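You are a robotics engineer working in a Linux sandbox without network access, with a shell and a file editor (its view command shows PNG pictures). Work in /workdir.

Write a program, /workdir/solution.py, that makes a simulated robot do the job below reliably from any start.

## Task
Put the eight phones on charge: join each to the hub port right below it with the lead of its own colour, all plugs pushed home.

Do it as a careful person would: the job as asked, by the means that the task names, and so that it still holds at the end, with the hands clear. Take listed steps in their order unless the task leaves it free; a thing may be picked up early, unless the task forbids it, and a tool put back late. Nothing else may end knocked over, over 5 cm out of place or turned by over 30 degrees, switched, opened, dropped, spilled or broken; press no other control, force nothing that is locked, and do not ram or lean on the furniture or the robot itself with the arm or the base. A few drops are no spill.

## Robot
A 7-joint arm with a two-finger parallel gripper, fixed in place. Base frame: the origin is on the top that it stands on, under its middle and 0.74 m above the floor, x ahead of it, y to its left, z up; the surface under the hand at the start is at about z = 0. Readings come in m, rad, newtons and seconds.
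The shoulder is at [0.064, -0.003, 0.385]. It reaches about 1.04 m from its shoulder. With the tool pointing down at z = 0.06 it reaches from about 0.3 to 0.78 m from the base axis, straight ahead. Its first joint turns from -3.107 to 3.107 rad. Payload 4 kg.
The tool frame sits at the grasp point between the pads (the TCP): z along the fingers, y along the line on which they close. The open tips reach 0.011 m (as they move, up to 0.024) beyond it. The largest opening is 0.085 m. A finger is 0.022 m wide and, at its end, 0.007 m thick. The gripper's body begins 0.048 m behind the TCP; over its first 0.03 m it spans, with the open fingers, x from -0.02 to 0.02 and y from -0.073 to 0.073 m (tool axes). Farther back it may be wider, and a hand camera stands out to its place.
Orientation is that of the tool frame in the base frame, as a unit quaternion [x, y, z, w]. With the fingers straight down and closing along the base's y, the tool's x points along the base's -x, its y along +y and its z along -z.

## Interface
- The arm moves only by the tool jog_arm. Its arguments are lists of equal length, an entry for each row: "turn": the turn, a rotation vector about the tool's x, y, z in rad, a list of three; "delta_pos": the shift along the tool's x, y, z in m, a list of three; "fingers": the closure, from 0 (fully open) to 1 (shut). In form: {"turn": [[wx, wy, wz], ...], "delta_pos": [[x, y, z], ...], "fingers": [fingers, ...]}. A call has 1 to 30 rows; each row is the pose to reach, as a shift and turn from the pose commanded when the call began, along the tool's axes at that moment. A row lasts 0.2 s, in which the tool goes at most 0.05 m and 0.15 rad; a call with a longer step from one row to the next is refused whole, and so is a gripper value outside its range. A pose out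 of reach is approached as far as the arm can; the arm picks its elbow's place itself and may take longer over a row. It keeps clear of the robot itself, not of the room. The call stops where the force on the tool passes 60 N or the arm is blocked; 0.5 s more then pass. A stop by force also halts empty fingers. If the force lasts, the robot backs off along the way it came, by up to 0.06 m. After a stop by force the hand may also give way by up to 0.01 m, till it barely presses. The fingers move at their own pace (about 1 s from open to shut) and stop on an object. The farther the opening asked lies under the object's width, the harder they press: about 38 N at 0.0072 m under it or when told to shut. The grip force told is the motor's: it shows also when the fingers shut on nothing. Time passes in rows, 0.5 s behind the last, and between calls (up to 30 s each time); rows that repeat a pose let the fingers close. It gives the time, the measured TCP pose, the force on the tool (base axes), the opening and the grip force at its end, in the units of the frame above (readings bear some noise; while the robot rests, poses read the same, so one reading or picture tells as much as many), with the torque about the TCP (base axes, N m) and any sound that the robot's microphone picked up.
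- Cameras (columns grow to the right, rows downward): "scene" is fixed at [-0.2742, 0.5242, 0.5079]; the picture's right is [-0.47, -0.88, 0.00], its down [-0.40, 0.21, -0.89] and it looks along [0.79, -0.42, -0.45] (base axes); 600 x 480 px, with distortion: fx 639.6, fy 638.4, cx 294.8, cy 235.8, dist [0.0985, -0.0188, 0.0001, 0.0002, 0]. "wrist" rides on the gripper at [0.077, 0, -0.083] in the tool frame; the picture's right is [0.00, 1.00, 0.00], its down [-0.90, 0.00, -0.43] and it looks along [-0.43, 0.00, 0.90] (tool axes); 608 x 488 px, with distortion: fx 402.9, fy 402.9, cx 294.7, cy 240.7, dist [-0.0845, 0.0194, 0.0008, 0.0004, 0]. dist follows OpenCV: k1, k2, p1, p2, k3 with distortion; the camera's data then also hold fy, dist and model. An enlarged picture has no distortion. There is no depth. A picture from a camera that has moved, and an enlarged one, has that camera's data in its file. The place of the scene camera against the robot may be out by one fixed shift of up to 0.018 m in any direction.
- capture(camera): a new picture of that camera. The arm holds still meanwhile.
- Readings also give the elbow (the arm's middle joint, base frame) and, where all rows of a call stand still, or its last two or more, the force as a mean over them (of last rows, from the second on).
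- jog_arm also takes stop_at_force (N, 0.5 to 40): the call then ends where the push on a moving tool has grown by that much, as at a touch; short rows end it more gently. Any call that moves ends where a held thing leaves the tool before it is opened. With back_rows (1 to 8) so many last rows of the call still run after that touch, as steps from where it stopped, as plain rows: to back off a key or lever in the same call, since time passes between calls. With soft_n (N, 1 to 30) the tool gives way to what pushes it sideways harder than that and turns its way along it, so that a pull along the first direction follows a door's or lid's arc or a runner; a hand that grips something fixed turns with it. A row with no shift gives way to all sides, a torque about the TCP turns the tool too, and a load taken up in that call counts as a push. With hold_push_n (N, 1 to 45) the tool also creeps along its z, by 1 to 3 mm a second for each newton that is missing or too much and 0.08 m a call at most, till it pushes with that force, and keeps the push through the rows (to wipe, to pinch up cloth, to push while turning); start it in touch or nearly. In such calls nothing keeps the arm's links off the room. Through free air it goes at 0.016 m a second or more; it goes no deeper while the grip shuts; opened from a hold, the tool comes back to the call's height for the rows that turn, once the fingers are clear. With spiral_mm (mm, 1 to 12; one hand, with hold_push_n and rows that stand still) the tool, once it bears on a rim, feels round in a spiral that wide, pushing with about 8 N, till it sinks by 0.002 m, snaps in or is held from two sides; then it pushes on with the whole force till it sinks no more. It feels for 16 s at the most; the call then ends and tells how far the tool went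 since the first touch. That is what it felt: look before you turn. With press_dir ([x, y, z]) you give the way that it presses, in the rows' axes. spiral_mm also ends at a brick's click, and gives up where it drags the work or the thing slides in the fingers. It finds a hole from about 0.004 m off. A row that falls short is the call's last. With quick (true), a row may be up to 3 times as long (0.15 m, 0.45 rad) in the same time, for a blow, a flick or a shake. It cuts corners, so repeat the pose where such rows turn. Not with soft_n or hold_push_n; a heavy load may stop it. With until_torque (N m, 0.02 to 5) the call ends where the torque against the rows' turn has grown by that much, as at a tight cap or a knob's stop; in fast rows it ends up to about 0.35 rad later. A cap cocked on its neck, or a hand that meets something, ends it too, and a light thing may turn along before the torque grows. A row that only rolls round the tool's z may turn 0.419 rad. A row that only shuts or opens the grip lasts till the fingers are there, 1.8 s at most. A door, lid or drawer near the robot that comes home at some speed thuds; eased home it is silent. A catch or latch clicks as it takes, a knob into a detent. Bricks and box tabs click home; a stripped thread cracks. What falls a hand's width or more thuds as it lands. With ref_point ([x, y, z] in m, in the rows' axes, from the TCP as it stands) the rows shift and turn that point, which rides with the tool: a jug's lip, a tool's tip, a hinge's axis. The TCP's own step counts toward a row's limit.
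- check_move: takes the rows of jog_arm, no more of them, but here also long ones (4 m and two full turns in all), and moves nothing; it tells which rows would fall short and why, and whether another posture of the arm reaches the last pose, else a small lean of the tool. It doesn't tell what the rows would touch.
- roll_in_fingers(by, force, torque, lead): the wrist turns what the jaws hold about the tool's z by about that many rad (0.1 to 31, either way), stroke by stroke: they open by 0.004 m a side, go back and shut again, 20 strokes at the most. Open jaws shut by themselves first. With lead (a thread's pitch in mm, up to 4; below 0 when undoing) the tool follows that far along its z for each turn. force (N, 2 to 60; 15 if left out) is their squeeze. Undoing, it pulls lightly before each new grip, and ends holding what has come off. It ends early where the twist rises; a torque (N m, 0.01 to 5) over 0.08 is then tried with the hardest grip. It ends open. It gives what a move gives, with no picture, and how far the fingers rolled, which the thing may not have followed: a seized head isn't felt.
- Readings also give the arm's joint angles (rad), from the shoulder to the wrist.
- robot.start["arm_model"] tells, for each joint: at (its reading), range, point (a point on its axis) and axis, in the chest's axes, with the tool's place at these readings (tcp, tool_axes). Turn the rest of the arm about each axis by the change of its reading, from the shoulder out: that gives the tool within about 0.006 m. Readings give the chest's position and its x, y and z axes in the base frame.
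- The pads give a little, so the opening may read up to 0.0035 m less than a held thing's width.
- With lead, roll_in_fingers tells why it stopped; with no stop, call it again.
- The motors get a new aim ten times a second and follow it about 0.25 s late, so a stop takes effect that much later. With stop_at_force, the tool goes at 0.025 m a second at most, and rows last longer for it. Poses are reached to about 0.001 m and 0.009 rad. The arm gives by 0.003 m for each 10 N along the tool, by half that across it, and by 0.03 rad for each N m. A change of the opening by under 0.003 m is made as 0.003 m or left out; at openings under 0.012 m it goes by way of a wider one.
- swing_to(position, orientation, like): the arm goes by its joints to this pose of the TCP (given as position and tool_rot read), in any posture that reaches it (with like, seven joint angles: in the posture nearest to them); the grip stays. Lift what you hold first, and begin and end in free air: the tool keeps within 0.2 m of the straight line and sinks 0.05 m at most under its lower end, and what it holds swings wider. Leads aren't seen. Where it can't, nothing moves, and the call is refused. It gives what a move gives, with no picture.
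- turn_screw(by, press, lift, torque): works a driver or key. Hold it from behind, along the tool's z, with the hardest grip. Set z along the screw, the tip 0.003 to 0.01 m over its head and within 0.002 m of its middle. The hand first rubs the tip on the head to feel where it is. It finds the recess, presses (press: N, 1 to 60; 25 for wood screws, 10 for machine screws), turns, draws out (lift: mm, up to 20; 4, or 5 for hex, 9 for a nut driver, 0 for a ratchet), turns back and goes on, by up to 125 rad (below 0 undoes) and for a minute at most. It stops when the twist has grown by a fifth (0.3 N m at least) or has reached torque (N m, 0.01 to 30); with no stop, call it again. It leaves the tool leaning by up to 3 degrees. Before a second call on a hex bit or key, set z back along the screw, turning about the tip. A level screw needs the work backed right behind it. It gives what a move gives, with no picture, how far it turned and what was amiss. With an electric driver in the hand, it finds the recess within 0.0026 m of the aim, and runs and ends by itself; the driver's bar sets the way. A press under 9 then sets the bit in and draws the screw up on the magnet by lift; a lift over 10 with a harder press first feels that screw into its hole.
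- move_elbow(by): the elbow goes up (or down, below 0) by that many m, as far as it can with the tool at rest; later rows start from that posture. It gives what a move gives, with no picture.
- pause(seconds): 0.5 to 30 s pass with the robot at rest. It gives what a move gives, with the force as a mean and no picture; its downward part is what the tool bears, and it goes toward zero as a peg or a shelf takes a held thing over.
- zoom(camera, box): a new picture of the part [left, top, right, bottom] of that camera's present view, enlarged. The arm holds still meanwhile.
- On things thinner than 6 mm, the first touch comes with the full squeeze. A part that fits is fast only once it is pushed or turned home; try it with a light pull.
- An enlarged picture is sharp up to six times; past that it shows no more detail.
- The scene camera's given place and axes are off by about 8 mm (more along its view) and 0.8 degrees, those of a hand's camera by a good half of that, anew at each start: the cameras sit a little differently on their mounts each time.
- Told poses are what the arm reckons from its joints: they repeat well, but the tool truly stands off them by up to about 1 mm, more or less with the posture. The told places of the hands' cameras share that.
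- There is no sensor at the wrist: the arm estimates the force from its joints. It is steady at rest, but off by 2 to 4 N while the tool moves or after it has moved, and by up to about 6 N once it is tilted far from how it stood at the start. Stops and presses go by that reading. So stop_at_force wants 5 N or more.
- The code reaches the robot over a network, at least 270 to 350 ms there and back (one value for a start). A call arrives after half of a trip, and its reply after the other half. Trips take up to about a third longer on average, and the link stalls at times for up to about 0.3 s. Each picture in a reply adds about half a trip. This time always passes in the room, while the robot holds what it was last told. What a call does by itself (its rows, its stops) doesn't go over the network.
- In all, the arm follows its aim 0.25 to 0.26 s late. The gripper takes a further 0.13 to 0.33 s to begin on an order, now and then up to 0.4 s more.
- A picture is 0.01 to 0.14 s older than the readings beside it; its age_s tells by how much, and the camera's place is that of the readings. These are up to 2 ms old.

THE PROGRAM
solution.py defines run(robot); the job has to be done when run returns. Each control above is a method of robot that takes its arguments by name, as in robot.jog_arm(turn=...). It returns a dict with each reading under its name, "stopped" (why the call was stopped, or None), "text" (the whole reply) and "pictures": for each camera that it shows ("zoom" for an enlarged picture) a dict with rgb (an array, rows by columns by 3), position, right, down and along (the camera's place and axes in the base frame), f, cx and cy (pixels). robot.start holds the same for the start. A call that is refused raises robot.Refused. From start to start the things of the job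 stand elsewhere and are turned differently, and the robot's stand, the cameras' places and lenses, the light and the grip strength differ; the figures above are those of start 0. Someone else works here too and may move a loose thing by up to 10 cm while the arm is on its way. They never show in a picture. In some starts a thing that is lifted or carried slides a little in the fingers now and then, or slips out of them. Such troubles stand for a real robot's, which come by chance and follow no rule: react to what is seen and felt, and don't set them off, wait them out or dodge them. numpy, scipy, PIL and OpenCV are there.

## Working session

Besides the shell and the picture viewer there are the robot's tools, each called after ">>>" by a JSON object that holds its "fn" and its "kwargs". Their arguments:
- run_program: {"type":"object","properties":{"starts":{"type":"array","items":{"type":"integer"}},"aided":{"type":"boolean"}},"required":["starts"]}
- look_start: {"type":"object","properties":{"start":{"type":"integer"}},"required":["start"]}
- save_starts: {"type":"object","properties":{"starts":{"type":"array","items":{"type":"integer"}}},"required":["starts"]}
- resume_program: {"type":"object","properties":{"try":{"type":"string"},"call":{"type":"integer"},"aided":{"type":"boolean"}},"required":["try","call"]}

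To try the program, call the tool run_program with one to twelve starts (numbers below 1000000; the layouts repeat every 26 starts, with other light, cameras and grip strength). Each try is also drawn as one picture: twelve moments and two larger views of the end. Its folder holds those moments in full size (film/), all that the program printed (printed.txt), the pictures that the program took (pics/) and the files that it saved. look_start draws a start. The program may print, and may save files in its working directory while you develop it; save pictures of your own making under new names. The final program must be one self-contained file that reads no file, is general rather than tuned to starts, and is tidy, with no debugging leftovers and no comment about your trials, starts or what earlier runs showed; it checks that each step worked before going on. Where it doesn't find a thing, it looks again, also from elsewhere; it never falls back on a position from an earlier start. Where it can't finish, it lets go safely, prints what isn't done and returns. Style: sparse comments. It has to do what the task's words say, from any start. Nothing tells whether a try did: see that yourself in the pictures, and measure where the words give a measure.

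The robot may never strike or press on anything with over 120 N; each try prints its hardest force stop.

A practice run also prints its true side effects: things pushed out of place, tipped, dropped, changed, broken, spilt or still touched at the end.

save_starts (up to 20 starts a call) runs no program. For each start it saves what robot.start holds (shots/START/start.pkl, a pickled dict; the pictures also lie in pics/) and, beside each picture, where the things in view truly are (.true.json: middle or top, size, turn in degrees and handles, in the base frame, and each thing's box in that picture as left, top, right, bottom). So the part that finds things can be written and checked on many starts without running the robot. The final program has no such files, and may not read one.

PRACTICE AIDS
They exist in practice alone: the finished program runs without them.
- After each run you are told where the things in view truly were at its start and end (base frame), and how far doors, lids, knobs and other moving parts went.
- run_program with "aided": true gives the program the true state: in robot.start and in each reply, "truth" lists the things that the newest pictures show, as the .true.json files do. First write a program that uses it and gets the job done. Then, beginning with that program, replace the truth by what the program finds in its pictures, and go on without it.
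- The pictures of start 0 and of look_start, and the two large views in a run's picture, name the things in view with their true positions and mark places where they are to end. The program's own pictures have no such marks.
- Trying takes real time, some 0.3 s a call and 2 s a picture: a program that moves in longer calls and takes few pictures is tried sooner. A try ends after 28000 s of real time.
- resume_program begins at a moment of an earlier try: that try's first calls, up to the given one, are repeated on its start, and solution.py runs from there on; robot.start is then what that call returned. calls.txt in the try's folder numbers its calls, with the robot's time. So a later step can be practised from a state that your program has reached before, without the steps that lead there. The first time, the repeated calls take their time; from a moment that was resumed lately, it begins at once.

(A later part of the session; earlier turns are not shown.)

```bash
cd /workdir && cat src/b_bench.py
```

```text
# Finding the rack, and calibrating the camera on its ports and on the fingers

def rack_pattern(points):
    """Brightness of the rack and hub from above (1 or -1; 0 where it is not known)."""
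    x, y = points[..., 0], points[..., 1]
    along = np.abs(x - PITCH * (PORTS - 1) / 2) - PITCH * PORTS / 2
    off_phone = np.abs((x + PITCH / 2) % PITCH - PITCH / 2)
    pattern = np.where((along < 0.025) & (y > -0.035) & (y < 0.21), 1.0, 0.0)
    pattern[(along < 0.004) & (y > -0.022) & (y < 0.19)] = 0
    pattern[(along < 0) & (y > -0.004) & (y < 0.04)] = -1
    pattern[(along < 0) & (y > 0.068) & (y < 0.186)] = 1
    pattern[(along < 0) & (y > 0.081) & (y < 0.175) & (off_phone < 0.025)] = -1
    return pattern


def find_rack(view):
    """Match the rack's pattern in a picture from above. Returns a score and a frame."""
    res, half = 0.005, 64
    ahead = view.axes[:, 2] * (view.origin[2] - 0.085) / -view.axes[2, 2]
    corner = np.append((view.origin + ahead)[:2] - 130 * res, 0.085)
    points = grid(corner, res * X, res * Y, 260, 260)
    value = cv2.GaussianBlur(view.rgb, (0, 0), 1.2).max(2)
    seen = view.clear(points).astype(np.float32)
    image = np.sqrt(view.sample(points, value)) * seen
    middle = np.array([PITCH * (PORTS - 1) / 2, 0.09, 0.0])
    offsets = grid([-half * res, -half * res, 0], res * X, res * Y, 2 * half + 1, 2 * half + 1)

    def total(a, b):
        return cv2.filter2D(a, -1, b, borderType=cv2.BORDER_CONSTANT)

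    def match(yaw):
        pattern = rack_pattern(offsets @ turn_z(yaw) + middle).astype(np.float32)
        known = np.abs(pattern)
        count = total(seen, known) + 1
        mean_image, mean_pattern = total(image, known) / count, total(seen, pattern) / count
        spread = (total(image ** 2, known) / count - mean_image ** 2) * (1 - mean_pattern ** 2)
        score = (total(image, pattern) / count - mean_image * mean_pattern)
        score = score / np.sqrt(np.maximum(spread, 0.5)) * np.minimum(count / known.sum() / 0.8, 1)
        row, column = np.unravel_index(score.argmax(), score.shape)
        return float(score.max()), yaw, points[row, column] * [1, 1, 0]

    best = max((match(yaw) for yaw in np.radians(np.arange(-180, 180, 4))), key=lambda m: m[0])
    score, yaw, centre = max((match(best[1] + d) for d in np.radians(np.arange(-3, 4))),
                             key=lambda m: m[0])
    return score, Frame(centre - turn_z(yaw) @ middle, yaw)


def find_port(view, centre, opening, radius):
    """The dark opening of a port near its expected centre, as a point of that face; or None."""
    res = 0.00025
    half = np.round(np.array(opening) / 2 / res).astype(int)
    rim = (6, 4) if opening == HUB_OPENING else (3, 3)
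    template = np.ones(2 * (half + rim)[::-1] + 1, np.float32)
    template[rim[1]:-rim[1], rim[0]:-rim[0]] = 0
    reach = half + rim + int(radius / res)
    points = grid(centre - res * (reach[0] * X + reach[1] * Z), res * X, res * Z, *(2 * reach + 1))
    sight = centre - view.origin
    if sight[1] < 0.35 * np.linalg.norm(sight) or not view.clear(points[::reach[1], ::reach[0]]).all():
        return None
    patch = view.sample(points).mean(2)
    score = cv2.matchTemplate(patch, cv2.GaussianBlur(template, (0, 0), 1.5), cv2.TM_CCOEFF_NORMED)
    row, column = np.unravel_index(score.argmax(), score.shape)
    if score.max() < 0.65 or not (0 < row < score.shape[0] - 1 and 0 < column < score.shape[1] - 1):
        return None
    shift = [peak(score[row], column), peak(score[:, column], row)] - (np.array(score.shape) - 1) / 2
    return centre + res * (shift[0] * X + shift[1] * Z)


def peak(values, index):
    before, at, after = values[index - 1:index + 2]
    return index + np.clip(0.5 * (before - after) / min(before - 2 * at + after, -1e-9), -0.5, 0.5)


def finger_edges():
    """Points on the open fingers' outline in the tool frame, with edge and outward directions."""
    inner, outer, side, tip = 0.0419, 0.05, 0.0096, 0.0096
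    edges = (([side, inner + 0.002, tip], Y, 0.004, Z),
             ([side, outer, tip - 0.008], Z, 0.006, Y),
             ([0.007 - side, inner, tip], X, 0.011, -Y),
             ([-side, inner, tip - 0.028], Z, 0.022, -Y))
    return np.array([np.array([start + t * along, along, outward]) * [1, mirror, 1]
                     for mirror in (-1, 1) for start, along, length, outward in edges
                     for t in np.linspace(0, length, 6)]).transpose(1, 0, 2)


def outline(view, points, along, outward):
    """Where points on edges fall in the picture, and the edges' outward unit normals there."""
    at, on, out = (view.project(points + 1e-4 * d) for d in (0, along, outward))
    normal = (on - at) @ np.array([[0.0, 1.0], [-1.0, 0.0]])
    normal *= np.sign(((out - at) * normal).sum(1))[:, None] / np.linalg.norm(normal, axis=1)[:, None]
    return at, normal


def read(image, pixels):
    flat = pixels.reshape(-1, pixels.shape[-2], 2).astype(np.float32)
    values = cv2.remap(image, flat, None, cv2.INTER_LINEAR, borderMode=cv2.BORDER_REPLICATE)
    return values.reshape(pixels.shape[:-1] + image.shape[2:]).astype(np.float32)


def find_fingers(pictures):
    """Pixels and normals of the fingers' outline, from pictures with various backgrounds."""
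    image = np.max([p['rgb'].max(2) for p in pictures], 0).astype(np.float32)
    level = np.log(cv2.GaussianBlur(image, (0, 0), 1.5) + 20)
    slopes = np.pad(np.gradient(level)[::-1], ((0, 0), (120, 120), (120, 120)))
    origin, axes = pictures[0]['tool']
    points, along, outward = finger_edges() @ axes.T

    def match(ahead):
        view = View(pictures[0], Frame(), np.array([0, 0, ahead, 0, 0, 0]))
        at, normal = outline(view, origin + points, along, outward)
        score = sum(np.clip(np.tensordot(n, slopes[:, v:v + 161, u:u + 161], 1), -0.1, 0.1)
                    for (u, v), n in zip(np.round(at).astype(int) + 40, normal))
        row, column = np.unravel_index(score.argmax(), score.shape)
        return score.max(), at + [column - 80, row - 80], normal

    _, at, normal = max(map(match, np.arange(-0.018, 0.0181, 0.001)), key=lambda m: m[0])
    steps = np.arange(-5, 5.1, 0.25)
    profile = read(image, at[:, None] + steps[:, None] * normal[:, None])
    slope = ndimage.gaussian_filter1d(profile, 3, order=1, mode='nearest')
    offset = [steps[0] + 0.25 * peak(s, 1 + s[1:-1].argmax()) for s in slope]
    return at + np.array(offset)[:, None] * normal, normal


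def port_places(frame_shift):
    row = np.arange(PORTS)[:, None] * PITCH * X
    return np.vstack([HUB_PORT + row, PHONE_PORT + row + frame_shift])


def calibrate(pictures, frame):
    """Fit the camera's mount and the bench frame. Returns both, and the phones' ports."""
    points = finger_edges()[0]
    fingers, normal = find_fingers(pictures)

    def finger_misfit(state):
        misfit = []
        for picture in pictures:
            origin, axes = picture['tool']
            at = View(picture, Frame(), state[:6]).project(origin + points @ axes.T)
            misfit.append(((at - fingers) * normal).sum(1))
        return np.mean(misfit, 0)

    def misfit(state, sightings):
        bench = Frame(state[6:9], state[9])
        places = port_places(state[10:13])
        ports = [(View(pictures[i], bench, state[:6]).project(places[list(seen)])
                  - np.array(list(seen.values()))).ravel() for i, seen in sightings.items()]
        return np.concatenate(ports + [finger_misfit(state), (state - prior) / spread])

    prior = np.r_[np.zeros(6), frame.origin, frame.yaw, np.zeros(3)]
    spread = np.array([0.02] * 3 + [0.02] * 3 + [0.05, 0.05, 0.001, 0.2] + [0.003] * 3)
    shift = least_squares(lambda s: finger_misfit(np.r_[s, 0, 0, 0]), np.zeros(3), x_scale=0.01).x
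    state = np.r_[shift, prior[3:]]
    for radius, count in ((0.014, PORTS), (0.004, 2 * PORTS), (0.002, 2 * PORTS)):
        places = port_places(state[10:13])
        sightings = {}
        for i, picture in enumerate(pictures):
            view = View(picture, Frame(state[6:9], state[9]), state[:6])
            for k in range(count):
                port = find_port(view, places[k], HUB_OPENING if k < PORTS else PHONE_OPENING, radius)
                if port is not None:
                    sightings.setdefault(i, {})[k] = view.project(port)
        if not sightings:
            return None
        state = least_squares(misfit, state, args=(sightings,), loss='cauchy', f_scale=0.7,
                              x_scale=spread).x
    bench = Frame(state[6:9], state[9])
    places = port_places(state[10:13])
    sideways = [[] for _ in places]
    for i, seen in sightings.items():
        view = View(pictures[i], bench, state[:6])
        for k, pixel in seen.items():
            at = view.project(places[k])
            if np.linalg.norm(pixel - at) < (1.5 if k < PORTS else 4):
                step = view.project(places[k] + 0.001 * X) - at
                sideways[k].append(0.001 * (pixel - at) @ step / (step @ step))
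    note('calib', state, [len(s) for s in sideways], np.array([np.median(s or [0]) for s in sideways]) * 1000, np.abs(finger_misfit(state)).mean(), np.median(np.abs(misfit(state, sightings))))
    if not all(sideways[:PORTS]):
        return None
    places[PORTS:, 0] += [np.median(s) if len(s) > 1 else 0.0 for s in sideways[PORTS:]]
    return state[:6], bench, places[PORTS:]


def phone_colours(views, ports):
    """The colour of each phone's case beside its port."""
    colours = []
    for port in ports:
        points = port + np.outer([-20, -16, -12, -9, 9, 12, 16, 20], 0.001 * X)
        near = sorted(views, key=lambda view: np.linalg.norm(view.origin - port))
        colours.append(np.median([view.sample(points) for view in near if view.clear(points).all()][:3], (0, 1)))
    return colours


def viewing_pose(arm, position, yaw, tilt):
    """The nearest pose within reach, found by drawing the wrist toward or from the shoulder."""
    position, axes = np.array(position, float), tool_axes(yaw, tilt)
    for _ in range(40):
        if arm.stretch(position, axes) < -0.005:
            break
        away = (position - axes[:, 2] * WRIST_TO_TCP - arm.frame.into(SHOULDER)) * [1, 1, 0]
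        distance = np.linalg.norm(away)
        position += away / distance * (0.008 if distance < 0.4 else -0.008)
    return position, axes


def survey(arm):
    """Find the bench and calibrate; leaves the arm in the bench frame."""
    for bearing in (0.35, -0.45, 1.0, -1.1, 0.0):
        arm.use_frame(Frame())
        arm.set_opening(OPENING)
        arm.swing(turn_z(bearing) @ [0.48, 0.0, 0.42], bearing - 0.35, 0.0)
        score, frame = find_rack(arm.look())
        note('rack', score, frame.origin, frame.yaw)
        if score < 0.45 or frame.into(SHOULDER)[1] > 0.05:
            continue
        arm.use_frame(frame)
        arm.move(*viewing_pose(arm, [0.23, 0.02, 0.42], 0.0, -0.15))
        score, better = find_rack(arm.look())
        note('rack', score, better.origin, better.yaw)
        if score < 0.55:
            continue
        arm.use_frame(Frame(frame.out(better.origin), frame.yaw + better.yaw))
        pictures = []
        for x, y, z, yaw, tilt in ((0.04, -0.04, 0.16, 0.0, 0.3), (0.07, 0.02, 0.15, 0.0, 0.35),
                                   (0.18, -0.03, 0.14, 0.45, 0.3), (0.2, 0.02, 0.15, 0.0, 0.4),
                                   (0.3, -0.03, 0.14, -0.45, 0.3), (0.33, 0.02, 0.15, 0.0, 0.45),
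                                   (0.44, 0.01, 0.15, 0.0, 0.5), (0.42, -0.07, 0.12, 0.0, 0.45),
                                   (0.25, -0.2, 0.22, 0.0, 0.1), (0.15, -0.25, 0.25, 0.0, -0.1)):
            arm.move(*viewing_pose(arm, [x, y, z], yaw, tilt))
            pictures.append(arm.look().picture)
        result = calibrate(pictures, arm.frame)
        if result:
            arm.mount_error, bench, phone_ports = result
            arm.calibrated = True
            arm.use_frame(bench)
            return phone_ports, phone_colours([arm.view(p) for p in pictures], phone_ports)
        arm.move(arm.aim * [1, 1, 0] + 0.35 * Z)
    raise Trouble('the rack and its hub were not found')
```

```bash
cd /workdir && sed -n 1,420p src/c_leads.py
```

```text
# Finding plugs and cables

Kind = namedtuple('Kind', 'name width height nose nose_width nose_height opening')
WIDE = Kind('wide', 0.016, 0.008, 0.0085, 0.012, 0.0045, HUB_OPENING)
SMALL = Kind('small', 0.012, 0.007, 0.006, 0.0082, 0.003, PHONE_OPENING)
CORD = Kind('cable', 0.004, 0.004, 0.0, 0.0, 0.0, None)
Plug = namedtuple('Plug', 'kind centre yaw pitch colour score', defaults=(0.0, 0.0, None, 0.0))
Lead = namedtuple('Lead', 'plugs cable points radii shown support')
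BODY = 0.0215
CABLE = 0.216
CABLE_STEP = 0.004


def heading(yaw):
    return np.stack([-np.sin(yaw), np.cos(yaw), np.zeros_like(yaw)], -1)


def tail(plug):
    return plug.centre - (BODY / 2 + 0.006) * heading(plug.yaw)


def mouth(plug):
    return plug.centre + BODY / 2 * heading(plug.yaw)


def best_of(plugs):
    return max(plugs.values(), key=lambda plug: plug.score)


def shade_distance(image, colour, darkest, lightest):
    """Distance of each pixel from the colour, seen in any light between two factors."""
    factor = np.clip((image * colour).sum(-1) / ((colour * colour).sum(-1) + 1), darkest, lightest)
    return np.linalg.norm(image - factor[..., None] * colour, axis=-1)


class Palette:
    """The phones' colours, each in every strength of light and sheen."""

    def __init__(self, colours):
        colours = self.colours = np.array(colours) * [0.96, 1.0, 1.08]
        light = colours[colours.min(1).argmax()]
        self.table = np.zeros((PORTS, 64, 64, 64), np.float32)
        gain, sheen = np.mgrid[0.8:3.0:150j, 0:1:40j].reshape(2, -1, 1)
        for k, colour in enumerate(colours):
            shades = np.minimum(gain * colour + sheen * np.minimum(0.3 * gain, 0.6) * light, 255)
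            shades = shades[shades.min(1) < 256 * (colour.min() / light.min()) ** 0.25]
            elsewhere = np.ones((64, 64, 64), bool)
            elsewhere[tuple((shades // 4).astype(int).T)] = False
            self.table[k] = 4 * ndimage.distance_transform_edt(elsewhere)

    def gap(self, image, k=slice(None)):
        red, green, blue = np.moveaxis(np.asarray(image).astype(int) // 4, -1, 0)
        return self.table[k, red, green, blue]

    def top_gaps(self, colour):
        """The gaps for a plug's top, which gets more light than the phones' sides."""
        return self.gap(colour) + 0.5 * np.maximum(1.2 * np.linalg.norm(self.colours, axis=1) - np.linalg.norm(colour), 0)

    def likeness(self, image, k, ground):
        """Near 1 where a pixel has the k-th colour rather than that of the ground."""
        unmixed = np.clip(image + 0.3 * (image - ground), 0, 255)
        gap = np.minimum(self.gap(image, k), self.gap(unmixed, k) + 2) + 4
        contrast = shade_distance(image, ground, 0.55, 1.1)
        return contrast ** 3 / (contrast ** 3 + (1.5 * gap) ** 3 + 20 ** 3) / (1 + (gap / 30) ** 4)


def plug_templates(kind, yaws, lean, offsets):
    """Weights for the top's own colour and for that colour in shade, at each yaw.

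    The offsets lie in the plane of the plug's top; lean is how far its foot appears shifted.
    """
    cos, sin = np.cos(yaws, dtype=np.float32)[:, None], np.sin(yaws, dtype=np.float32)[:, None]
    u, v = (cos * offsets[0] + sin * offsets[1]), (cos * offsets[1] - sin * offsets[0])
    du, dv = (cos * float(lean[0]) + sin * float(lean[1])) / 2, (cos * float(lean[1]) - sin * float(lean[0])) / 2
    half, end = kind.width / 2, BODY / 2
    off_top = np.maximum(np.abs(u) - half, np.abs(v) - end)
    across, along = np.abs(u - du), v - dv
    off_body = np.maximum(across - half - np.abs(du), np.abs(along) - end - np.abs(dv))
    off_nose = np.maximum(across - kind.nose_width / 2, np.abs(along - end - kind.nose / 2) - kind.nose / 2)
    off_tail = np.maximum(across - 0.002, np.abs(along + end + 0.007) - 0.007)

    def within(distance):
        return np.clip(0.5 - distance / 0.001, 0, 1)

    def share(weight):
        return weight / (weight.sum(1, keepdims=True) + 1e-6)

    nose = within(off_nose + 0.0005) * within(0.0005 - off_top)
    tail = within(off_tail + 0.0005) * within(-off_body)
    around = (within(np.minimum(off_body - 0.003, off_tail - 0.005)) * within(-off_body)
              * within(0.001 - off_nose) * within(0.0015 - off_tail))
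    beyond = within(np.maximum(across - 0.003, np.abs(along - end - kind.nose - 0.003) - 0.002))
    return (0.45 * share(within(off_top)) - 0.2 * share(nose),
            0.35 * share(within(off_body)) + 0.2 * share(tail) - 0.8 * share(around) - 0.1 * share(beyond))


def fit_plugs(view, palette, seed, floor=0.0):
    """The best fit of each kind of plug to the patch of even colour at the seed."""
    res, half, reach = 0.001, 28, 7
    yaws = np.arange(-np.pi, np.pi, np.pi / 24)
    size, top = 2 * (half + reach) + 1, np.array([seed[0], seed[1], floor + 0.0075])
    patch = view.sample(grid(top - (half + reach) * res * (X + Y), res * X, res * Y, size, size))
    core = slice(half + reach - 2, half + reach + 3)
    colour = np.median(patch[core, core], (0, 1))
    ground = np.median(patch[::2, ::2], (0, 1))
    gaps = palette.top_gaps(colour)
    if gaps.min() > 25:
        return {}
    shaded = palette.likeness(patch, gaps.argmin(), ground)
    own = shaded / (1 + (shade_distance(patch, colour, 0.88, 1.12) / (12 + 0.06 * colour.max())) ** 4)
    if shaded[core, core].mean() < 0.35:
        return {}
    windows = [np.lib.stride_tricks.sliding_window_view(layer, (2 * half + 1,) * 2)
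               .reshape((2 * reach + 1) ** 2, -1).astype(np.float32) for layer in (own, shaded)]
    offsets = (np.indices((2 * half + 1,) * 2).reshape(2, -1)[::-1] - half).astype(np.float32) * res
    sight = top - view.origin
    fits = {}
    for kind in (WIDE, SMALL):
        weights = plug_templates(kind, yaws, sight * kind.height / sight[2], offsets)
        score = (windows[0] @ weights[0].T + windows[1] @ weights[1].T) / shaded[core, core].mean()
        place, turn = np.unravel_index(score.argmax(), score.shape)
        shift = (np.array(divmod(place, 2 * reach + 1)) - reach)[::-1] * res
        centre = np.append(top[:2] + shift, floor + kind.height / 2)
        plug = fit_outline(view, Plug(kind, centre, float(yaws[turn]), colour=colour))
        fits[kind] = plug._replace(score=(plug.score + float(score.max())) / 2)
    return fits


def plug_edges(kind, eye):
    """Points on a plug's outline as seen from the eye, and their outward directions; plug axes."""
    half, end, top = kind.width / 2 - 0.0003, BODY / 2, kind.height / 2
    nose, tip, thin = kind.nose_width / 2, end + kind.nose, kind.height / 4
    edges = [([1.5e-3 - half, end, top if eye[1] < end else thin], X, kind.width - 0.003, Y, 6),
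             ([1.5e-3 - nose, tip, thin if eye[1] < tip else -thin], X, kind.nose_width - 0.003, Y, 4)]
    for side in (-1, 1):
        level = 1 if side * eye[0] < half else -1
        edges += [([side * half, 0.002 - end, level * top], Y, BODY - 0.004, side * X, 8),
                  ([side * nose, end + 0.003, level * thin], Y, kind.nose - 0.0045, side * X, 3),
                  ([side * 0.0038, 0.0008 - end, top if eye[1] > -end else -top], side * X, half - 0.005, -Y, 2),
                  ([side * 0.002, -end - 0.009, 0], Y, 0.004, side * X, 2)]
    return np.array([[start + t * along, outward] for start, along, length, outward, count in edges
                     for t in np.linspace(0, length, count)]).transpose(1, 0, 2)


def edge_profiles(view, points, outward, steps):
    """How sharply the colour changes along each outward line, against the sharpest change nearby."""
    lines = view.sample(points[:, None] + steps[:, None] * outward[:, None])
    slope = np.linalg.norm(ndimage.gaussian_filter1d(lines, 2, axis=1, order=1, mode='nearest'), axis=2)
    return slope / (ndimage.maximum_filter1d(slope, 17, axis=1) + 1.5)


def fit_outline(view, plug):
    """Move a plug in its own plane until its outline lies on the picture's edges."""
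    steps = np.linspace(-0.006, 0.006, 49)
    for reach, swing in ((0.003, 0.15), (0.001, 0.04)):
        axes = turn_z(plug.yaw)
        points, outward = plug_edges(plug.kind, (view.origin - plug.centre) @ axes)
        profiles = edge_profiles(view, plug.centre + points @ axes.T, outward @ axes.T, steps)
        moves = np.mgrid[-1:1:13j, -1:1:13j, -1:1:11j].reshape(3, -1).T * [reach, reach, swing]
        shifts = moves @ [outward[:, 0], outward[:, 1], np.cross(points, outward)[:, 2]]
        where = np.stack(np.broadcast_arrays((shifts - steps[0]) / 0.00025, np.arange(len(points))), -1)
        score = read(profiles, where).mean(1)
        move = moves[score.argmax()]
        plug = plug._replace(centre=plug.centre + axes[:, :2] @ move[:2], yaw=float(wrap(plug.yaw + move[2])))
    return plug._replace(score=float(score.max()))


class TableMap:
    """The table from above, pieced together from the views with least glare and slant."""

    RES = 0.001

    def __init__(self, views, palette, low=(-0.16, -0.5), high=(0.64, 0.0)):
        self.views, self.palette, self.low = views, palette, np.array(low)
        self.shape = columns, rows = np.round((np.array(high) - low) / self.RES).astype(int)
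        coarse = grid([*(self.low + 1.5 * self.RES), 0.003], 4 * self.RES * X, 4 * self.RES * Y,
                      columns // 4, rows // 4)
        size = (4 * (columns // 4), 4 * (rows // 4))
        self.rgb = np.zeros((size[1], size[0], 3), np.float32)
        self.ground = self.rgb.copy()
        self.source = np.full(size[::-1], -1)
        least = np.full(size[::-1], 50.0)
        for i, view in enumerate(views):
            rgb = read(view.rgb, cv2.resize(view.project(coarse), size))
            small = cv2.resize(rgb, coarse.shape[1::-1], interpolation=cv2.INTER_AREA)
            ground = cv2.medianBlur(small.astype(np.uint8), 15).astype(np.float32)
            clear = view.clear(coarse).astype(np.uint8)
            sight = coarse - view.origin
            slant = np.linalg.norm(sight, axis=-1) ** 2 / view.origin[2]
            glare = np.log(cv2.GaussianBlur(small.min(2), (0, 0), 4, sigmaY=2.5) + 20)
            border = np.maximum(1 - cv2.distanceTransform(clear, cv2.DIST_L2, 3) / 7, 0)
            cost = cv2.resize(np.log(slant) + 3 * glare + 2 * border + 100 * (1.0 - clear), size)
            better = cost < least
            least[better], self.source[better] = cost[better], i
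            self.rgb[better], self.ground[better] = rgb[better], cv2.resize(ground, size)[better]
        self.seen = self.source >= 0
        step = np.log(self.ground + 25) - np.log(np.median(self.ground[self.seen][::16], 0) + 25)
        level = step.mean(2)
        self.wood = self.seen & (np.linalg.norm(step - level[..., None], axis=2) < 0.2) & (level > -0.7)
        self.off_wood = ndimage.distance_transform_edt(~self.wood).astype(np.float32) * self.RES

    def pixels(self, points):
        return (np.asarray(points)[..., :2] - self.low) / self.RES

    def candidates(self):
        mean = cv2.blur(self.rgb, (8, 8))
        spread = np.sqrt(np.maximum(cv2.blur(self.rgb ** 2, (8, 8)) - mean ** 2, 0).sum(2))
        contrast = shade_distance(mean, self.ground, 0.7, 1.15)
        strength = cv2.GaussianBlur(contrast / (spread + 6), (0, 0), 1.5) * self.seen
        seeds = np.argwhere((strength == cv2.dilate(strength, np.ones((11, 11)))) & (strength > 0.9)
                            & (contrast > 15))
        fits = [fit_plugs(self.views[self.source[row, column]], self.palette,
                          self.low + self.RES * np.array([column, row]))
                for row, column in sorted(seeds, key=lambda seed: -strength[tuple(seed)])[:120]]
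        found = []
        for fit in sorted(filter(None, fits), key=lambda fit: -best_of(fit).score):
            if all(np.linalg.norm(best_of(fit).centre - best_of(other).centre) > 0.011 for other in found):
                found.append(fit)
        return found

    def leads(self, colours):
        """The plugs and the cable of each of these colours, as far as they show."""
        fits = self.candidates()
        slots = [(k, kind) for k in range(PORTS) for kind in (WIDE, SMALL)]
        merit = np.zeros((len(slots), len(fits) + len(slots)))
        bare = np.float32(self.off_wood < 0.015)
        for j, fit in enumerate(fits):
            gaps = self.palette.top_gaps(fit[WIDE].colour)
            least = 0.72 - 0.2 * read(bare, self.pixels([fit[WIDE].centre]))[0]
            merit[:, j] = [fit[kind].score - least - 0.005 * gaps[k] - 0.015 * (gaps[k] - gaps.min())
                           for k, kind in slots]
        chosen = {slots[i]: fits[j][slots[i][1]]
                  for i, j in zip(*linear_sum_assignment(merit, maximize=True)) if merit[i, j] > 0}
        leads = {}
        for k in colours:
            likeness = cv2.GaussianBlur(self.palette.likeness(self.rgb, k, self.ground), (0, 0), 1.0)
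            likeness *= 0.25 + 0.75 * bare
            plugs = [plug for (j, _), plug in chosen.items() if j == k]
            traces = [self.trace(likeness, plugs)] if plugs else []
            if not traces or len(traces[0].plugs) < 2:
                merits = merit[2 * k:2 * k + 2, :len(fits)].max(0)
                ends = [best_of(fits[j]) for j in np.argsort(-merits)[:4] if merits[j] > -0.3]
                traces += [self.trace(likeness, [end._replace(yaw=wrap(end.yaw + turn))])
                           for end in ends for turn in (0, np.pi)]
            lead = max(traces, key=lambda trace: trace.support, default=None)
            if lead and (len(lead.plugs) == 2 or lead.support > 0.2):
                leads[k] = lead
        return leads

    def cluttered(self, plug):
        """Whether a finger beside the plug would come down among the other things on the table."""
        fingers = plug.centre + np.outer([-1, 1], (plug.kind.width / 2 + 0.011) * heading(plug.yaw + np.pi / 2))
        return read(self.off_wood, self.pixels(np.minimum(fingers, [np.inf, -0.04, 0]))).max() > 0.016

    def trace(self, likeness, plugs):
        """Follow the cable from the better plug; a doubtful plug that it does not reach is dropped."""
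        ridges = cv2.morphologyEx(likeness, cv2.MORPH_TOPHAT, np.ones((9, 9)))
        ridges[[0, -1]] = ridges[:, [0, -1]] = 0
        first, *others = sorted(plugs, key=lambda plug: -plug.score)
        turns = np.linspace(-0.42, 0.42, 13)
        paths = (tail(first) + np.outer(np.linspace(-0.002, 0.002, 5), heading(first.yaw + np.pi / 2)))[:, None]
        yaw, gain = np.full(5, first.yaw + np.pi), np.zeros(5)

        def overshoot(points, left):
            return sum(np.clip(np.linalg.norm(points - tail(other), axis=-1) - left, 0, 0.03) for other in others)

        for left in np.arange(CABLE - CABLE_STEP, -1e-6, -CABLE_STEP):
            yaws = yaw[:, None] + turns
            ahead = paths[:, -1:] + CABLE_STEP * heading(yaws)
            gains = (gain[:, None] + read(ridges, self.pixels(ahead)) - 2.5 * turns ** 2).ravel()
            ahead = ahead.reshape(-1, 3)
            order = np.argsort(120 * overshoot(ahead, left) - gains)[:2500]
            cells = np.round(ahead[order] / 0.002) @ [1e6, 1e3, 0] + np.round(yaws.ravel()[order] / 0.2)
            keep = order[np.sort(np.unique(cells, return_index=True)[1])[:500]]
            paths = np.concatenate([paths[keep // len(turns)], ahead[keep, None]], 1)
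            yaw, gain = yaws.ravel()[keep], gains[keep]
        cable = paths[np.argmax(gain - 400 * overshoot(paths[:, -1], 0))]
        plugs = [first] + [plug for plug in others if plug.score > 0.66 or overshoot(cable[-1], 0) < 0.02]
        cable = cable if first.kind is WIDE else cable[::-1]
        bodies = [plug.centre + np.outer(np.arange(-3, 5) * 0.004, heading(plug.yaw)) for plug in plugs]
        points = np.vstack([cable] + bodies)
        radii = np.repeat([0.002] + [plug.kind.width / 2 for plug in plugs], [len(cable)] + [8] * len(plugs))
        shown = read(likeness, self.pixels(points))
        shown /= np.median(shown[:len(cable)]) + 0.05
        shown[len(cable):].reshape(-1, 8)[:, -2:] = 1
        support = np.sqrt(read(ridges, self.pixels(cable))).mean() ** 2
        return Lead({plug.kind: plug for plug in plugs}, cable, points[:, :2], radii, np.minimum(shown, 1), support)


def find_plug(view, palette, k, kind, near, radius):
    """The plug of the k-th colour and of that kind on the table near a place, or None."""
    found = []
    for fit in TableMap([view], palette, near[:2] - radius - 0.04, near[:2] + radius + 0.04).candidates():
        plug, gaps = fit[kind], palette.top_gaps(fit[kind].colour)
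        distance = np.linalg.norm((plug.centre - near)[:2])
        if distance < radius and plug.centre[1] < -0.012 and gaps[k] < gaps.min() + 6 and plug.score > 0.56:
            found.append(plug._replace(score=2 * plug.score - best_of(fit).score - distance / 2))
    return max(found, key=lambda plug: plug.score, default=None)


def find_shift(view, palette, k, cable):
    """How far a traced cable now lies from its trace, or None if it is no longer about there."""
    points = cable[view.clear(cable)] * [1, 1, 0] + 0.002 * Z
    if len(points) < 10:
        return None
    shifts = grid([-0.006, -0.006, 0], 0.001 * X, 0.001 * Y, 13, 13).reshape(-1, 3)
    colours = view.sample(points + shifts[:, None])
    score = palette.likeness(colours, k, np.median(colours, (0, 1))).mean(1)
    note('shift', score.max(), np.median(score))
    return shifts[score.argmax()] if score.max() > np.median(score) + 0.15 else None


# Measuring a plug in enlarged pictures

def plug_axes(plug):
    return Rotation.from_euler('ZX', [plug.yaw, -plug.pitch]).as_matrix()


def silhouette(kind, eye):
    """Points on a plug's silhouette, their outward directions, and which are not on the metal nose."""
    edges = [([0, -BODY / 2 - back, 0], Y, side * X, 0.0024, True)
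             for side in (-1, 1) for back in (0.004, 0.0055, 0.007)]
    for middle, size, radius, painted in (
            (np.zeros(3), [kind.width, BODY, kind.height], 0.0012, True),
            ((BODY + kind.nose) / 2 * Y, [kind.nose_width, kind.nose, kind.nose_height], 0.0, False)):
        half = np.array(size) / 2
        for signs in np.array(list(np.ndindex(3, 3, 3))) - 1:
            if np.abs(signs).sum() == 2 and (signs * (eye - middle) > half).sum() == 1:
                along = 1.0 - np.abs(signs)
                reach = half @ along - 0.001
                edges += [(middle + signs * (half - radius) + t * along, along, signs, radius, painted)
                          for t in np.linspace(-reach, reach, int(reach / 0.0009) + 1)]
    points, along, side, radius, painted = map(np.array, zip(*edges))
    outward = np.cross(along, eye - points)
    outward *= np.sign((outward * side).sum(1))[:, None] / np.linalg.norm(outward, axis=1)[:, None]
    behind_boot = (np.abs(points[:, 1] + BODY / 2) < 0.002) & (np.abs(points[:, 0]) < 0.004)
    behind_body = np.abs(points[:, 1] - BODY / 2 - 0.0012) < 0.0015
    shown = ~(behind_boot | behind_body)
    return (points + radius[:, None] * outward)[shown], outward[shown], painted[shown]


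class Closeup:
    """An enlarged view, for matching the silhouette of a plug of the k-th colour."""

    def __init__(self, view, palette, k):
        rgb = cv2.GaussianBlur(view.rgb.astype(np.float32), (0, 0), 1.2)
        likeness = palette.likeness(rgb, k, np.median(rgb[::8, ::8], (0, 1)))
        self.view, self.layers = view, np.dstack([np.sqrt(rgb), likeness]).astype(np.float32)

    def match(self, kind, centres, axes, blur, with_nose=True):
        """A score for each of many poses that lie close together."""
        view = self.view
        points, outward, painted = silhouette(kind, (view.origin - centres[0]) @ axes[0])
        at = view.project(centres[:, None] + points @ axes.transpose(0, 2, 1))
        step = view.project(centres[0] + (points + blur * outward) @ axes[0].T) - at[0]
        change = read(self.layers, at - step) - read(self.layers, at + step)
        edge = np.linalg.norm(change[..., :3], axis=2)
        return (edge / (edge + 0.8) + 0.5 * painted * change[..., 3])[:, painted | with_nose].mean(1)


def fit_pose(closeups, plug):
    """Fit the place and attitude of a plug that rests on the table, by ever narrower sampling."""
    random, kind = np.random.default_rng(0), plug.kind
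    feet = np.array([[0, -BODY / 2, -kind.height / 2], [0, BODY / 2, -kind.height / 2],
                     [0, BODY / 2 + kind.nose, -kind.nose_height / 2]])
    centre, attitude = plug.centre + 0.0005 * Z, plug_axes(plug._replace(pitch=0.08))
    spread = np.diag([0.0015, 0.003, 0.0012, 0.13, 0.06, 0.08])
    for blur in (0.0015, 0.0012, 0.001, 0.0007, 0.0005, 0.0004, 0.0003, 0.0003):
        moves = np.vstack([np.zeros(6), random.standard_normal((round(blur * 1.5e6), 6)) @ spread])
        centres = centre + moves[:, :3] @ attitude.T
        axes = attitude @ Rotation.from_rotvec(moves[:, 3:]).as_matrix()
        score = np.mean([closeup.match(kind, centres, axes, blur) for closeup in closeups], 0)
        lowest = centres[:, 2] + (axes[:, 2] @ feet.T).min(1)
        best = moves[np.argsort(score - 40 * np.minimum(np.abs(lowest), 0.002))[-len(moves) // 16:]]
        move, spread = best.mean(0), 1.15 * np.linalg.cholesky(np.cov(best.T)).T
        centre, attitude = centre + attitude @ move[:3], attitude @ Rotation.from_rotvec(move[3:]).as_matrix()
    yaw, lift, _ = Rotation.from_matrix(attitude).as_euler('ZXY')
    centre[2] = max(centre[2] - 0.001, -(feet @ attitude[2]).min())
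    return plug._replace(centre=centre, yaw=float(yaw), pitch=-float(lift), score=float(score.max()))


def standoff(closeup, seated):
    """How far a plug stands out from its seat in a port, or None if the port is empty."""
    shifts = np.mgrid[-0.002:0.002:17j, 0.002:-0.009:45j, 0:0:1j].reshape(3, -1).T
    score = closeup.match(seated.kind, seated.centre + shifts, np.eye(3)[None], 0.0004, with_nose=False)
    gaping = find_port(closeup.view, mouth(seated), seated.kind.opening, 0.003) is not None
    note('standoff', seated.kind.name, round(float(score.max()), 2), round(float(np.median(score)), 2), shifts[score.argmax()] * 1000, gaping)
    return None if gaping or score.max() < (0.63 if seated.kind is WIDE else 0.53) else -shifts[score.argmax(), 1]
```

```bash
cd /workdir && cat src/d_hand.py
```

```text
# Taking, laying down and plugging in

SLACK = 0.007
TILTS = np.arange(-0.5, 0.66, 0.05)
LAY_PATH = np.array([[0.015, -0.01, 0.22], [0.015, -0.01, 0.16], [0.015, -0.04, 0.14],
                     [0.015, -0.12, 0.07], [0.015, -0.1, 0.02], [0.0, 0.0, 0.0]])


def seat(kind, port):
    return Plug(kind, port - BODY / 2 * Y)


def grip_point(plug, tilt):
    """Where the TCP stands when the very tips of the pads hold the plug by its sides."""
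    tip = [0, 0.011 * max(np.sin(tilt), 0) - 0.0083, 0.001 + FINGER_HALF * abs(np.sin(tilt)) - plug.kind.height / 2]
    return plug.centre + plug_axes(plug) @ (tip - TIP_SHUT * tool_axes(0, tilt)[:, 2])


def obstacles(plugged):
    """Points on the hub, on the rack and round the plugs in their ports, with what lies under them."""
    section = [(-0.001, 0.01), (-0.001, 0.056), (0.053, 0.056), (0.053, 0.1), (0.12, 0.11)]
    points = [grid([-0.045, y, z], 0.01 * X, 0, 56, 1)[0] for start, end in zip(section, section[1:])
              for y, z in np.linspace(start, end, 8)]
    for plug in plugged:
        corner = plug.centre + [-plug.kind.width / 2 - 0.002, -0.024, 0.005]
        points += [grid(corner + side * (plug.kind.width + 0.004) * X, 0.008 * Y, -0.009 * Z, 5, 4).reshape(-1, 3)
                   for side in (0, 1)]
    return np.vstack(points)


def collides(plug, tilt, points):
    """Whether the hand or its camera would touch any of the points while it grips the plug."""
    x, y, z = ((points - grip_point(plug, tilt)) @ tool_axes(plug.yaw, tilt - plug.pitch)).T
    jaw = (plug.kind.width + SLACK) / 2
    levels = [-0.08, -0.048, -0.025, -0.012, 0.004, 0.024]
    depth = np.interp(z, levels, [0.035, 0.02, 0.015, 0.012, 0.011, 0.011], right=0)
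    width = np.interp(z, levels, [0.068, 0.06, jaw + 0.036, jaw + 0.018, jaw + 0.012, jaw + 0.008])
    camera = (z < -0.06) & (np.abs(x - 0.05) < 0.05) & (np.abs(y) < 0.045)
    return bool((camera | ((np.abs(x) < depth) & (np.abs(y) < width))).any())


class Hand:
    def __init__(self, arm, palette):
        self.arm, self.palette = arm, palette
        self.held, self.tilt, self.offset = None, 0.0, np.zeros(3)
        self.obstacles = obstacles([])

    def strain(self, plug, tilt):
        return self.arm.stretch(grip_point(plug, tilt), tool_axes(plug.yaw, tilt - plug.pitch))

    def can_hold(self, plug, tilt):
        return self.strain(plug, tilt) < 0.015 and not collides(plug, tilt, self.obstacles)

    def best_tilt(self, *plugs):
        """The most comfortable tilt at which the hand can hold every one of these, or None."""
        def discomfort(tilt):
            return abs(tilt - 0.15) + 12 * sum(max(self.strain(plug, tilt) + 0.025, 0) for plug in plugs)

        return next((tilt for tilt in sorted(TILTS, key=discomfort)
                     if all(self.can_hold(plug, tilt) for plug in plugs)), None)

    def tilt_for(self, *plugs):
        tilt = self.best_tilt(*plugs)
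        if tilt is None:
            raise Setback('the hand cannot get at it')
        return tilt

    def pose(self, centre, yaw=0.0):
        """The tool's pose that puts the held thing there, level."""
        return centre - tool_axes(yaw, self.tilt) @ self.offset, self.arm.wound(yaw, centre), self.tilt

    def rise(self, height, **options):
        arm = self.arm
        if arm.aim[2] < height - 0.005:
            arm.travel((np.append(arm.aim[:2], height), arm.yaw, arm.tilt), **options)

    def go(self, spot, yaw, tilt):
        """Move the empty hand, high above everything if it has far to go."""
        arm = self.arm
        if np.linalg.norm((arm.aim - spot)[:2]) > 0.12 or abs(arm.yaw - yaw) > 0.6:
            self.rise(0.15)
            arm.travel((np.append(spot[:2], max(spot[2], 0.15)), yaw, tilt), (spot, yaw, tilt))
        else:
            arm.travel((spot, yaw, tilt))

    def hover(self, plug, tilt):
        """Stand over a plug, so that the camera sees it from behind."""
        yaw = self.arm.wound(plug.yaw, plug.centre)
        self.go(plug.centre + 0.115 * Z + (0.018 - 0.07 * tilt) * heading(yaw), yaw, tilt)

    def take(self, k, plug, goal):
        """Measure a plug on the table from beside and behind, and grip it as its goal requires."""
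        arm = self.arm
        arm.set_opening(0.05)
        yaw = arm.wound(plug.yaw, plug.centre)
        spots = [plug.centre + 0.135 * Z + side * heading(yaw + np.pi / 2) for side in (-0.1, 0.1)]
        self.go(min(spots, key=lambda s: max(arm.stretch(s, tool_axes(yaw, 0.15)), -0.02) + 0.01 * s[1]), yaw, 0.15)
        seen = find_plug(arm.look(), self.palette, k, plug.kind, plug.centre, 0.015) or plug
        closeups = [Closeup(arm.zoom(seen.centre), self.palette, k)]
        note('side', seen is not plug)
        plug = max((fit_pose(closeups, guess._replace(yaw=guess.yaw + turn))
                    for guess in (seen, plug) for turn in (0, np.pi)), key=lambda fit: fit.score)
        note('side', plug.score)
        if plug.score < 0.75:
            raise Setback('the plug is no longer there')
        self.hover(plug, self.tilt_for(plug, goal))
        closeups.append(Closeup(arm.zoom(plug.centre), self.palette, k))
        plug = fit_pose(closeups, plug)
        note('close', k, plug.kind.name, plug.centre - k * PITCH * X, 'yaw %.0f pitch %.0f score %.2f' % (np.degrees(plug.yaw), np.degrees(plug.pitch), plug.score), check(arm, k, plug))
        if plug.score < 0.78:
            raise Setback('the plug does not show clearly')
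        self.grip(plug, self.tilt_for(plug, goal))
        return plug

    def take_cord(self, k, cord, cable, tilt):
        self.arm.set_opening(0.05)
        self.hover(cord, tilt)
        shift = find_shift(self.arm.look(), self.palette, k, cable)
        if shift is None:
            raise Setback('the lead is no longer there')
        self.grip(cord._replace(centre=cord.centre + shift), tilt)

    def take_from_port(self, plug):
        """Grip a plug that is in its port, far enough back to leave room for a cable in front."""
        tilt = self.tilt_for(plug)
        self.arm.set_opening(0.05)
        self.hover(plug, tilt)
        self.grip(plug, tilt, -0.003 * Y - 0.0015 * Z)

    def grip(self, plug, tilt, shift=0.0):
        arm = self.arm
        point, attitude = grip_point(plug, tilt) + shift, (arm.wound(plug.yaw, plug.centre), tilt - plug.pitch)
        arm.set_opening(max(plug.kind.width + SLACK, 0.013))
        arm.travel((point + 0.06 * Z, *attitude), (point + 0.018 * Z, *attitude), step=0.02)
        arm.travel((point, *attitude), step=0.005, stop_at_force=12)
        if np.linalg.norm(arm.position - point) > 0.003:
            raise Setback('the hand did not get there')
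        arm.set_opening(0)
        arm.move(arm.aim, hold=3, loaded=True)
        note('grip', plug.kind.name, arm.width, 'tilt %.2f strain %.3f' % (tilt, self.strain(plug, tilt)), arm.force, (arm.position - point) * 1000, np.round(arm.reading['joint angles'], 1))
        if plug.kind is not CORD and abs(arm.width - plug.kind.width) > 0.0015:
            raise Setback('the plug is not square in the fingers')
        self.held, self.tilt = plug.kind, arm.tilt + plug.pitch
        self.offset = (plug.centre - arm.position) @ arm.axes * [1, 0, 1]

    def release(self):
        arm = self.arm
        self.held = None
        arm.set_opening(max(arm.width + SLACK, 0.013))
        arm.move(arm.aim, hold=3, loaded=True)
        arm.resync()
        arm.move(np.append(arm.aim[:2], max(arm.aim[2] + 0.04, 0.13)), step=0.02)

    def set_down(self):
        arm = self.arm
        height = self.pose(self.held.height / 2 * Z)[0][2] + 0.001
        arm.move(np.append(arm.aim[:2], height), step=0.006, stop_at_force=8, loaded=True)
        self.release()

    def let_go(self):
        """After a setback, put down in front of the hub whatever is still held."""
        arm = self.arm
        if self.held is None or arm.width < 0.0005:
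            return self.release()
        back = arm.aim - max(arm.aim[1] + 0.06, 0) * Y
        arm.follow([(back, arm.aim_axes), (back + 0.01 * X, arm.aim_axes)], step=0.01, stop_at_force=20, loaded=True)
        self.set_down()

    def carry(self, centre, yaw):
        """Bring a hanging lead to a place, keeping well back from the hub on the way."""
        arm = self.arm
        goal, yaw, tilt = self.pose(centre, yaw)
        back = [np.array([x, min(y, -0.13), z]) for x, y, z in (arm.aim, goal)]
        arm.travel((back[0], arm.yaw, tilt), (back[1], yaw, tilt), (goal, yaw, tilt), step=0.03)

    def lay_at_hub(self, goal):
        """Let the lead hang from its wide plug, then lay it down as a U on the way to the port."""
        first, *rest = goal.centre - 0.025 * Y + LAY_PATH
        self.rise(0.27, step=0.025)
        self.carry(first, 0.0)
        self.arm.travel(*map(self.pose, rest), step=0.015)

    def lift_to_port(self, plug, goal):
        """Bring a plug from the table nearby to the front of its port."""
        front = goal.centre - 0.028 * Y + 0.002 * Z
        risen = np.array([0.8 * plug.centre[0] + 0.2 * front[0], plug.centre[1] - 0.005, front[2]])
        self.arm.travel(self.pose(plug.centre + 0.025 * Z - 0.005 * Y, plug.yaw),
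                        self.pose(risen, plug.yaw / 2), self.pose(front), step=0.015)

    def drag(self, cord, shift):
        self.arm.travel(*[self.pose(cord.centre + 0.008 * Z + share * shift, cord.yaw) for share in (0, 1)], step=0.015)
        self.set_down()

    def move_by_bend(self, spot):
        """Let a lead hang from its bend, and lay it down with the bend at the spot."""
        yaw = spot.yaw + np.pi / 2
        self.rise(0.2, step=0.02)
        self.carry(spot.out([0, 0.12, 0.18]), yaw)
        path = ([0, 0.12, 0.14], [0, 0.08, 0.115], [0, 0.02, 0.06], [0, 0, 0.02])
        self.arm.travel(*[self.pose(spot.out(point), yaw) for point in path], step=0.015)
        self.set_down()

    def push(self, home):
        """Push the held plug straight at its port, ever harder; True if it went in."""
        arm, nose = self.arm, self.held.nose
        rest, snapped, short = arm.force, False, (home - arm.position)[1]
        for force in (5, 9, 13, 17, 21, 25, 28):
            aim = home - np.clip(short - 0.002, 0, nose - 0.002) * Y + arm.give(force * Y)
            if not arm.move(aim, step=0.003, hold=1, loaded=True):
                raise Setback(arm.reading['stopped'])
            snapped |= 'snap' in arm.reading['text']
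            push, short = (rest - arm.force)[1], (home - arm.position)[1]
            note('  push', force, round(push, 1), round(short * 1000, 1), snapped, np.round((arm.position - home)[::2] * 1000, 1), np.round((rest - arm.force)[::2], 1))
            if (push > 14 and short > nose - 0.001) or (push > 18 and short < -0.0005):
                break
        arm.move(arm.position, step=0.004, hold=1, loaded=True)
        if snapped or 'snap' in arm.reading['text']:
            return True
        if short < 0.002 and not self.holds_fast():
            raise Setback('the plug has shifted in the fingers')
        return short < 0.002

    def holds_fast(self):
        """Whether the held plug withstands a light pull."""
        arm, start = self.arm, self.arm.position
        pull = arm.give(-6 * Y)
        arm.move(start + pull, step=0.003, hold=2, loaded=True)
        followed = (arm.position - start)[1] / pull[1]
        note('EV pull', followed)
        arm.move(start, step=0.003, hold=1, loaded=True)
        return followed < 0.6

    def insert(self, goal):
        """Sight the port past the held plug and plug it in; after a miss, feel all round."""
        arm, nose = self.arm, self.held.nose
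        home = self.pose(goal.centre)[0]
        arm.travel((home - (nose + 0.012) * Y, 0.0, self.tilt), step=0.006, hold=1)
        port = find_port(arm.zoom(mouth(goal)), mouth(goal), goal.kind.opening, 0.004)
        note('sight', None if port is None else np.round((port - mouth(goal)) * 1000, 1), self.tilt)
        if port is not None:
            home += port - mouth(goal)
        else:
            # The last lead's loop may hang over the port: brush it aside.
            sweep = home - nose * Y + [[0, -0.03, 0], [0.028, -0.03, 0], [0.028, -0.004, 0], [-0.006, -0.004, 0]]
            arm.travel(*[(point, 0.0, self.tilt) for point in sweep], step=0.008)
        for offset in (0 * Z, Z, -Z, X, -X):
            front = home + 0.0025 * offset - (nose + 0.004) * Y
            for _ in range(2):
                arm.travel((front, 0.0, self.tilt), step=0.006, hold=1)
            note('before', check(arm, None, Plug(self.held, arm.position + arm.axes @ self.offset), look=True))
            if self.push(home + 0.0025 * offset):
                return True
            arm.move(front, step=0.004, loaded=True)
        return False
```

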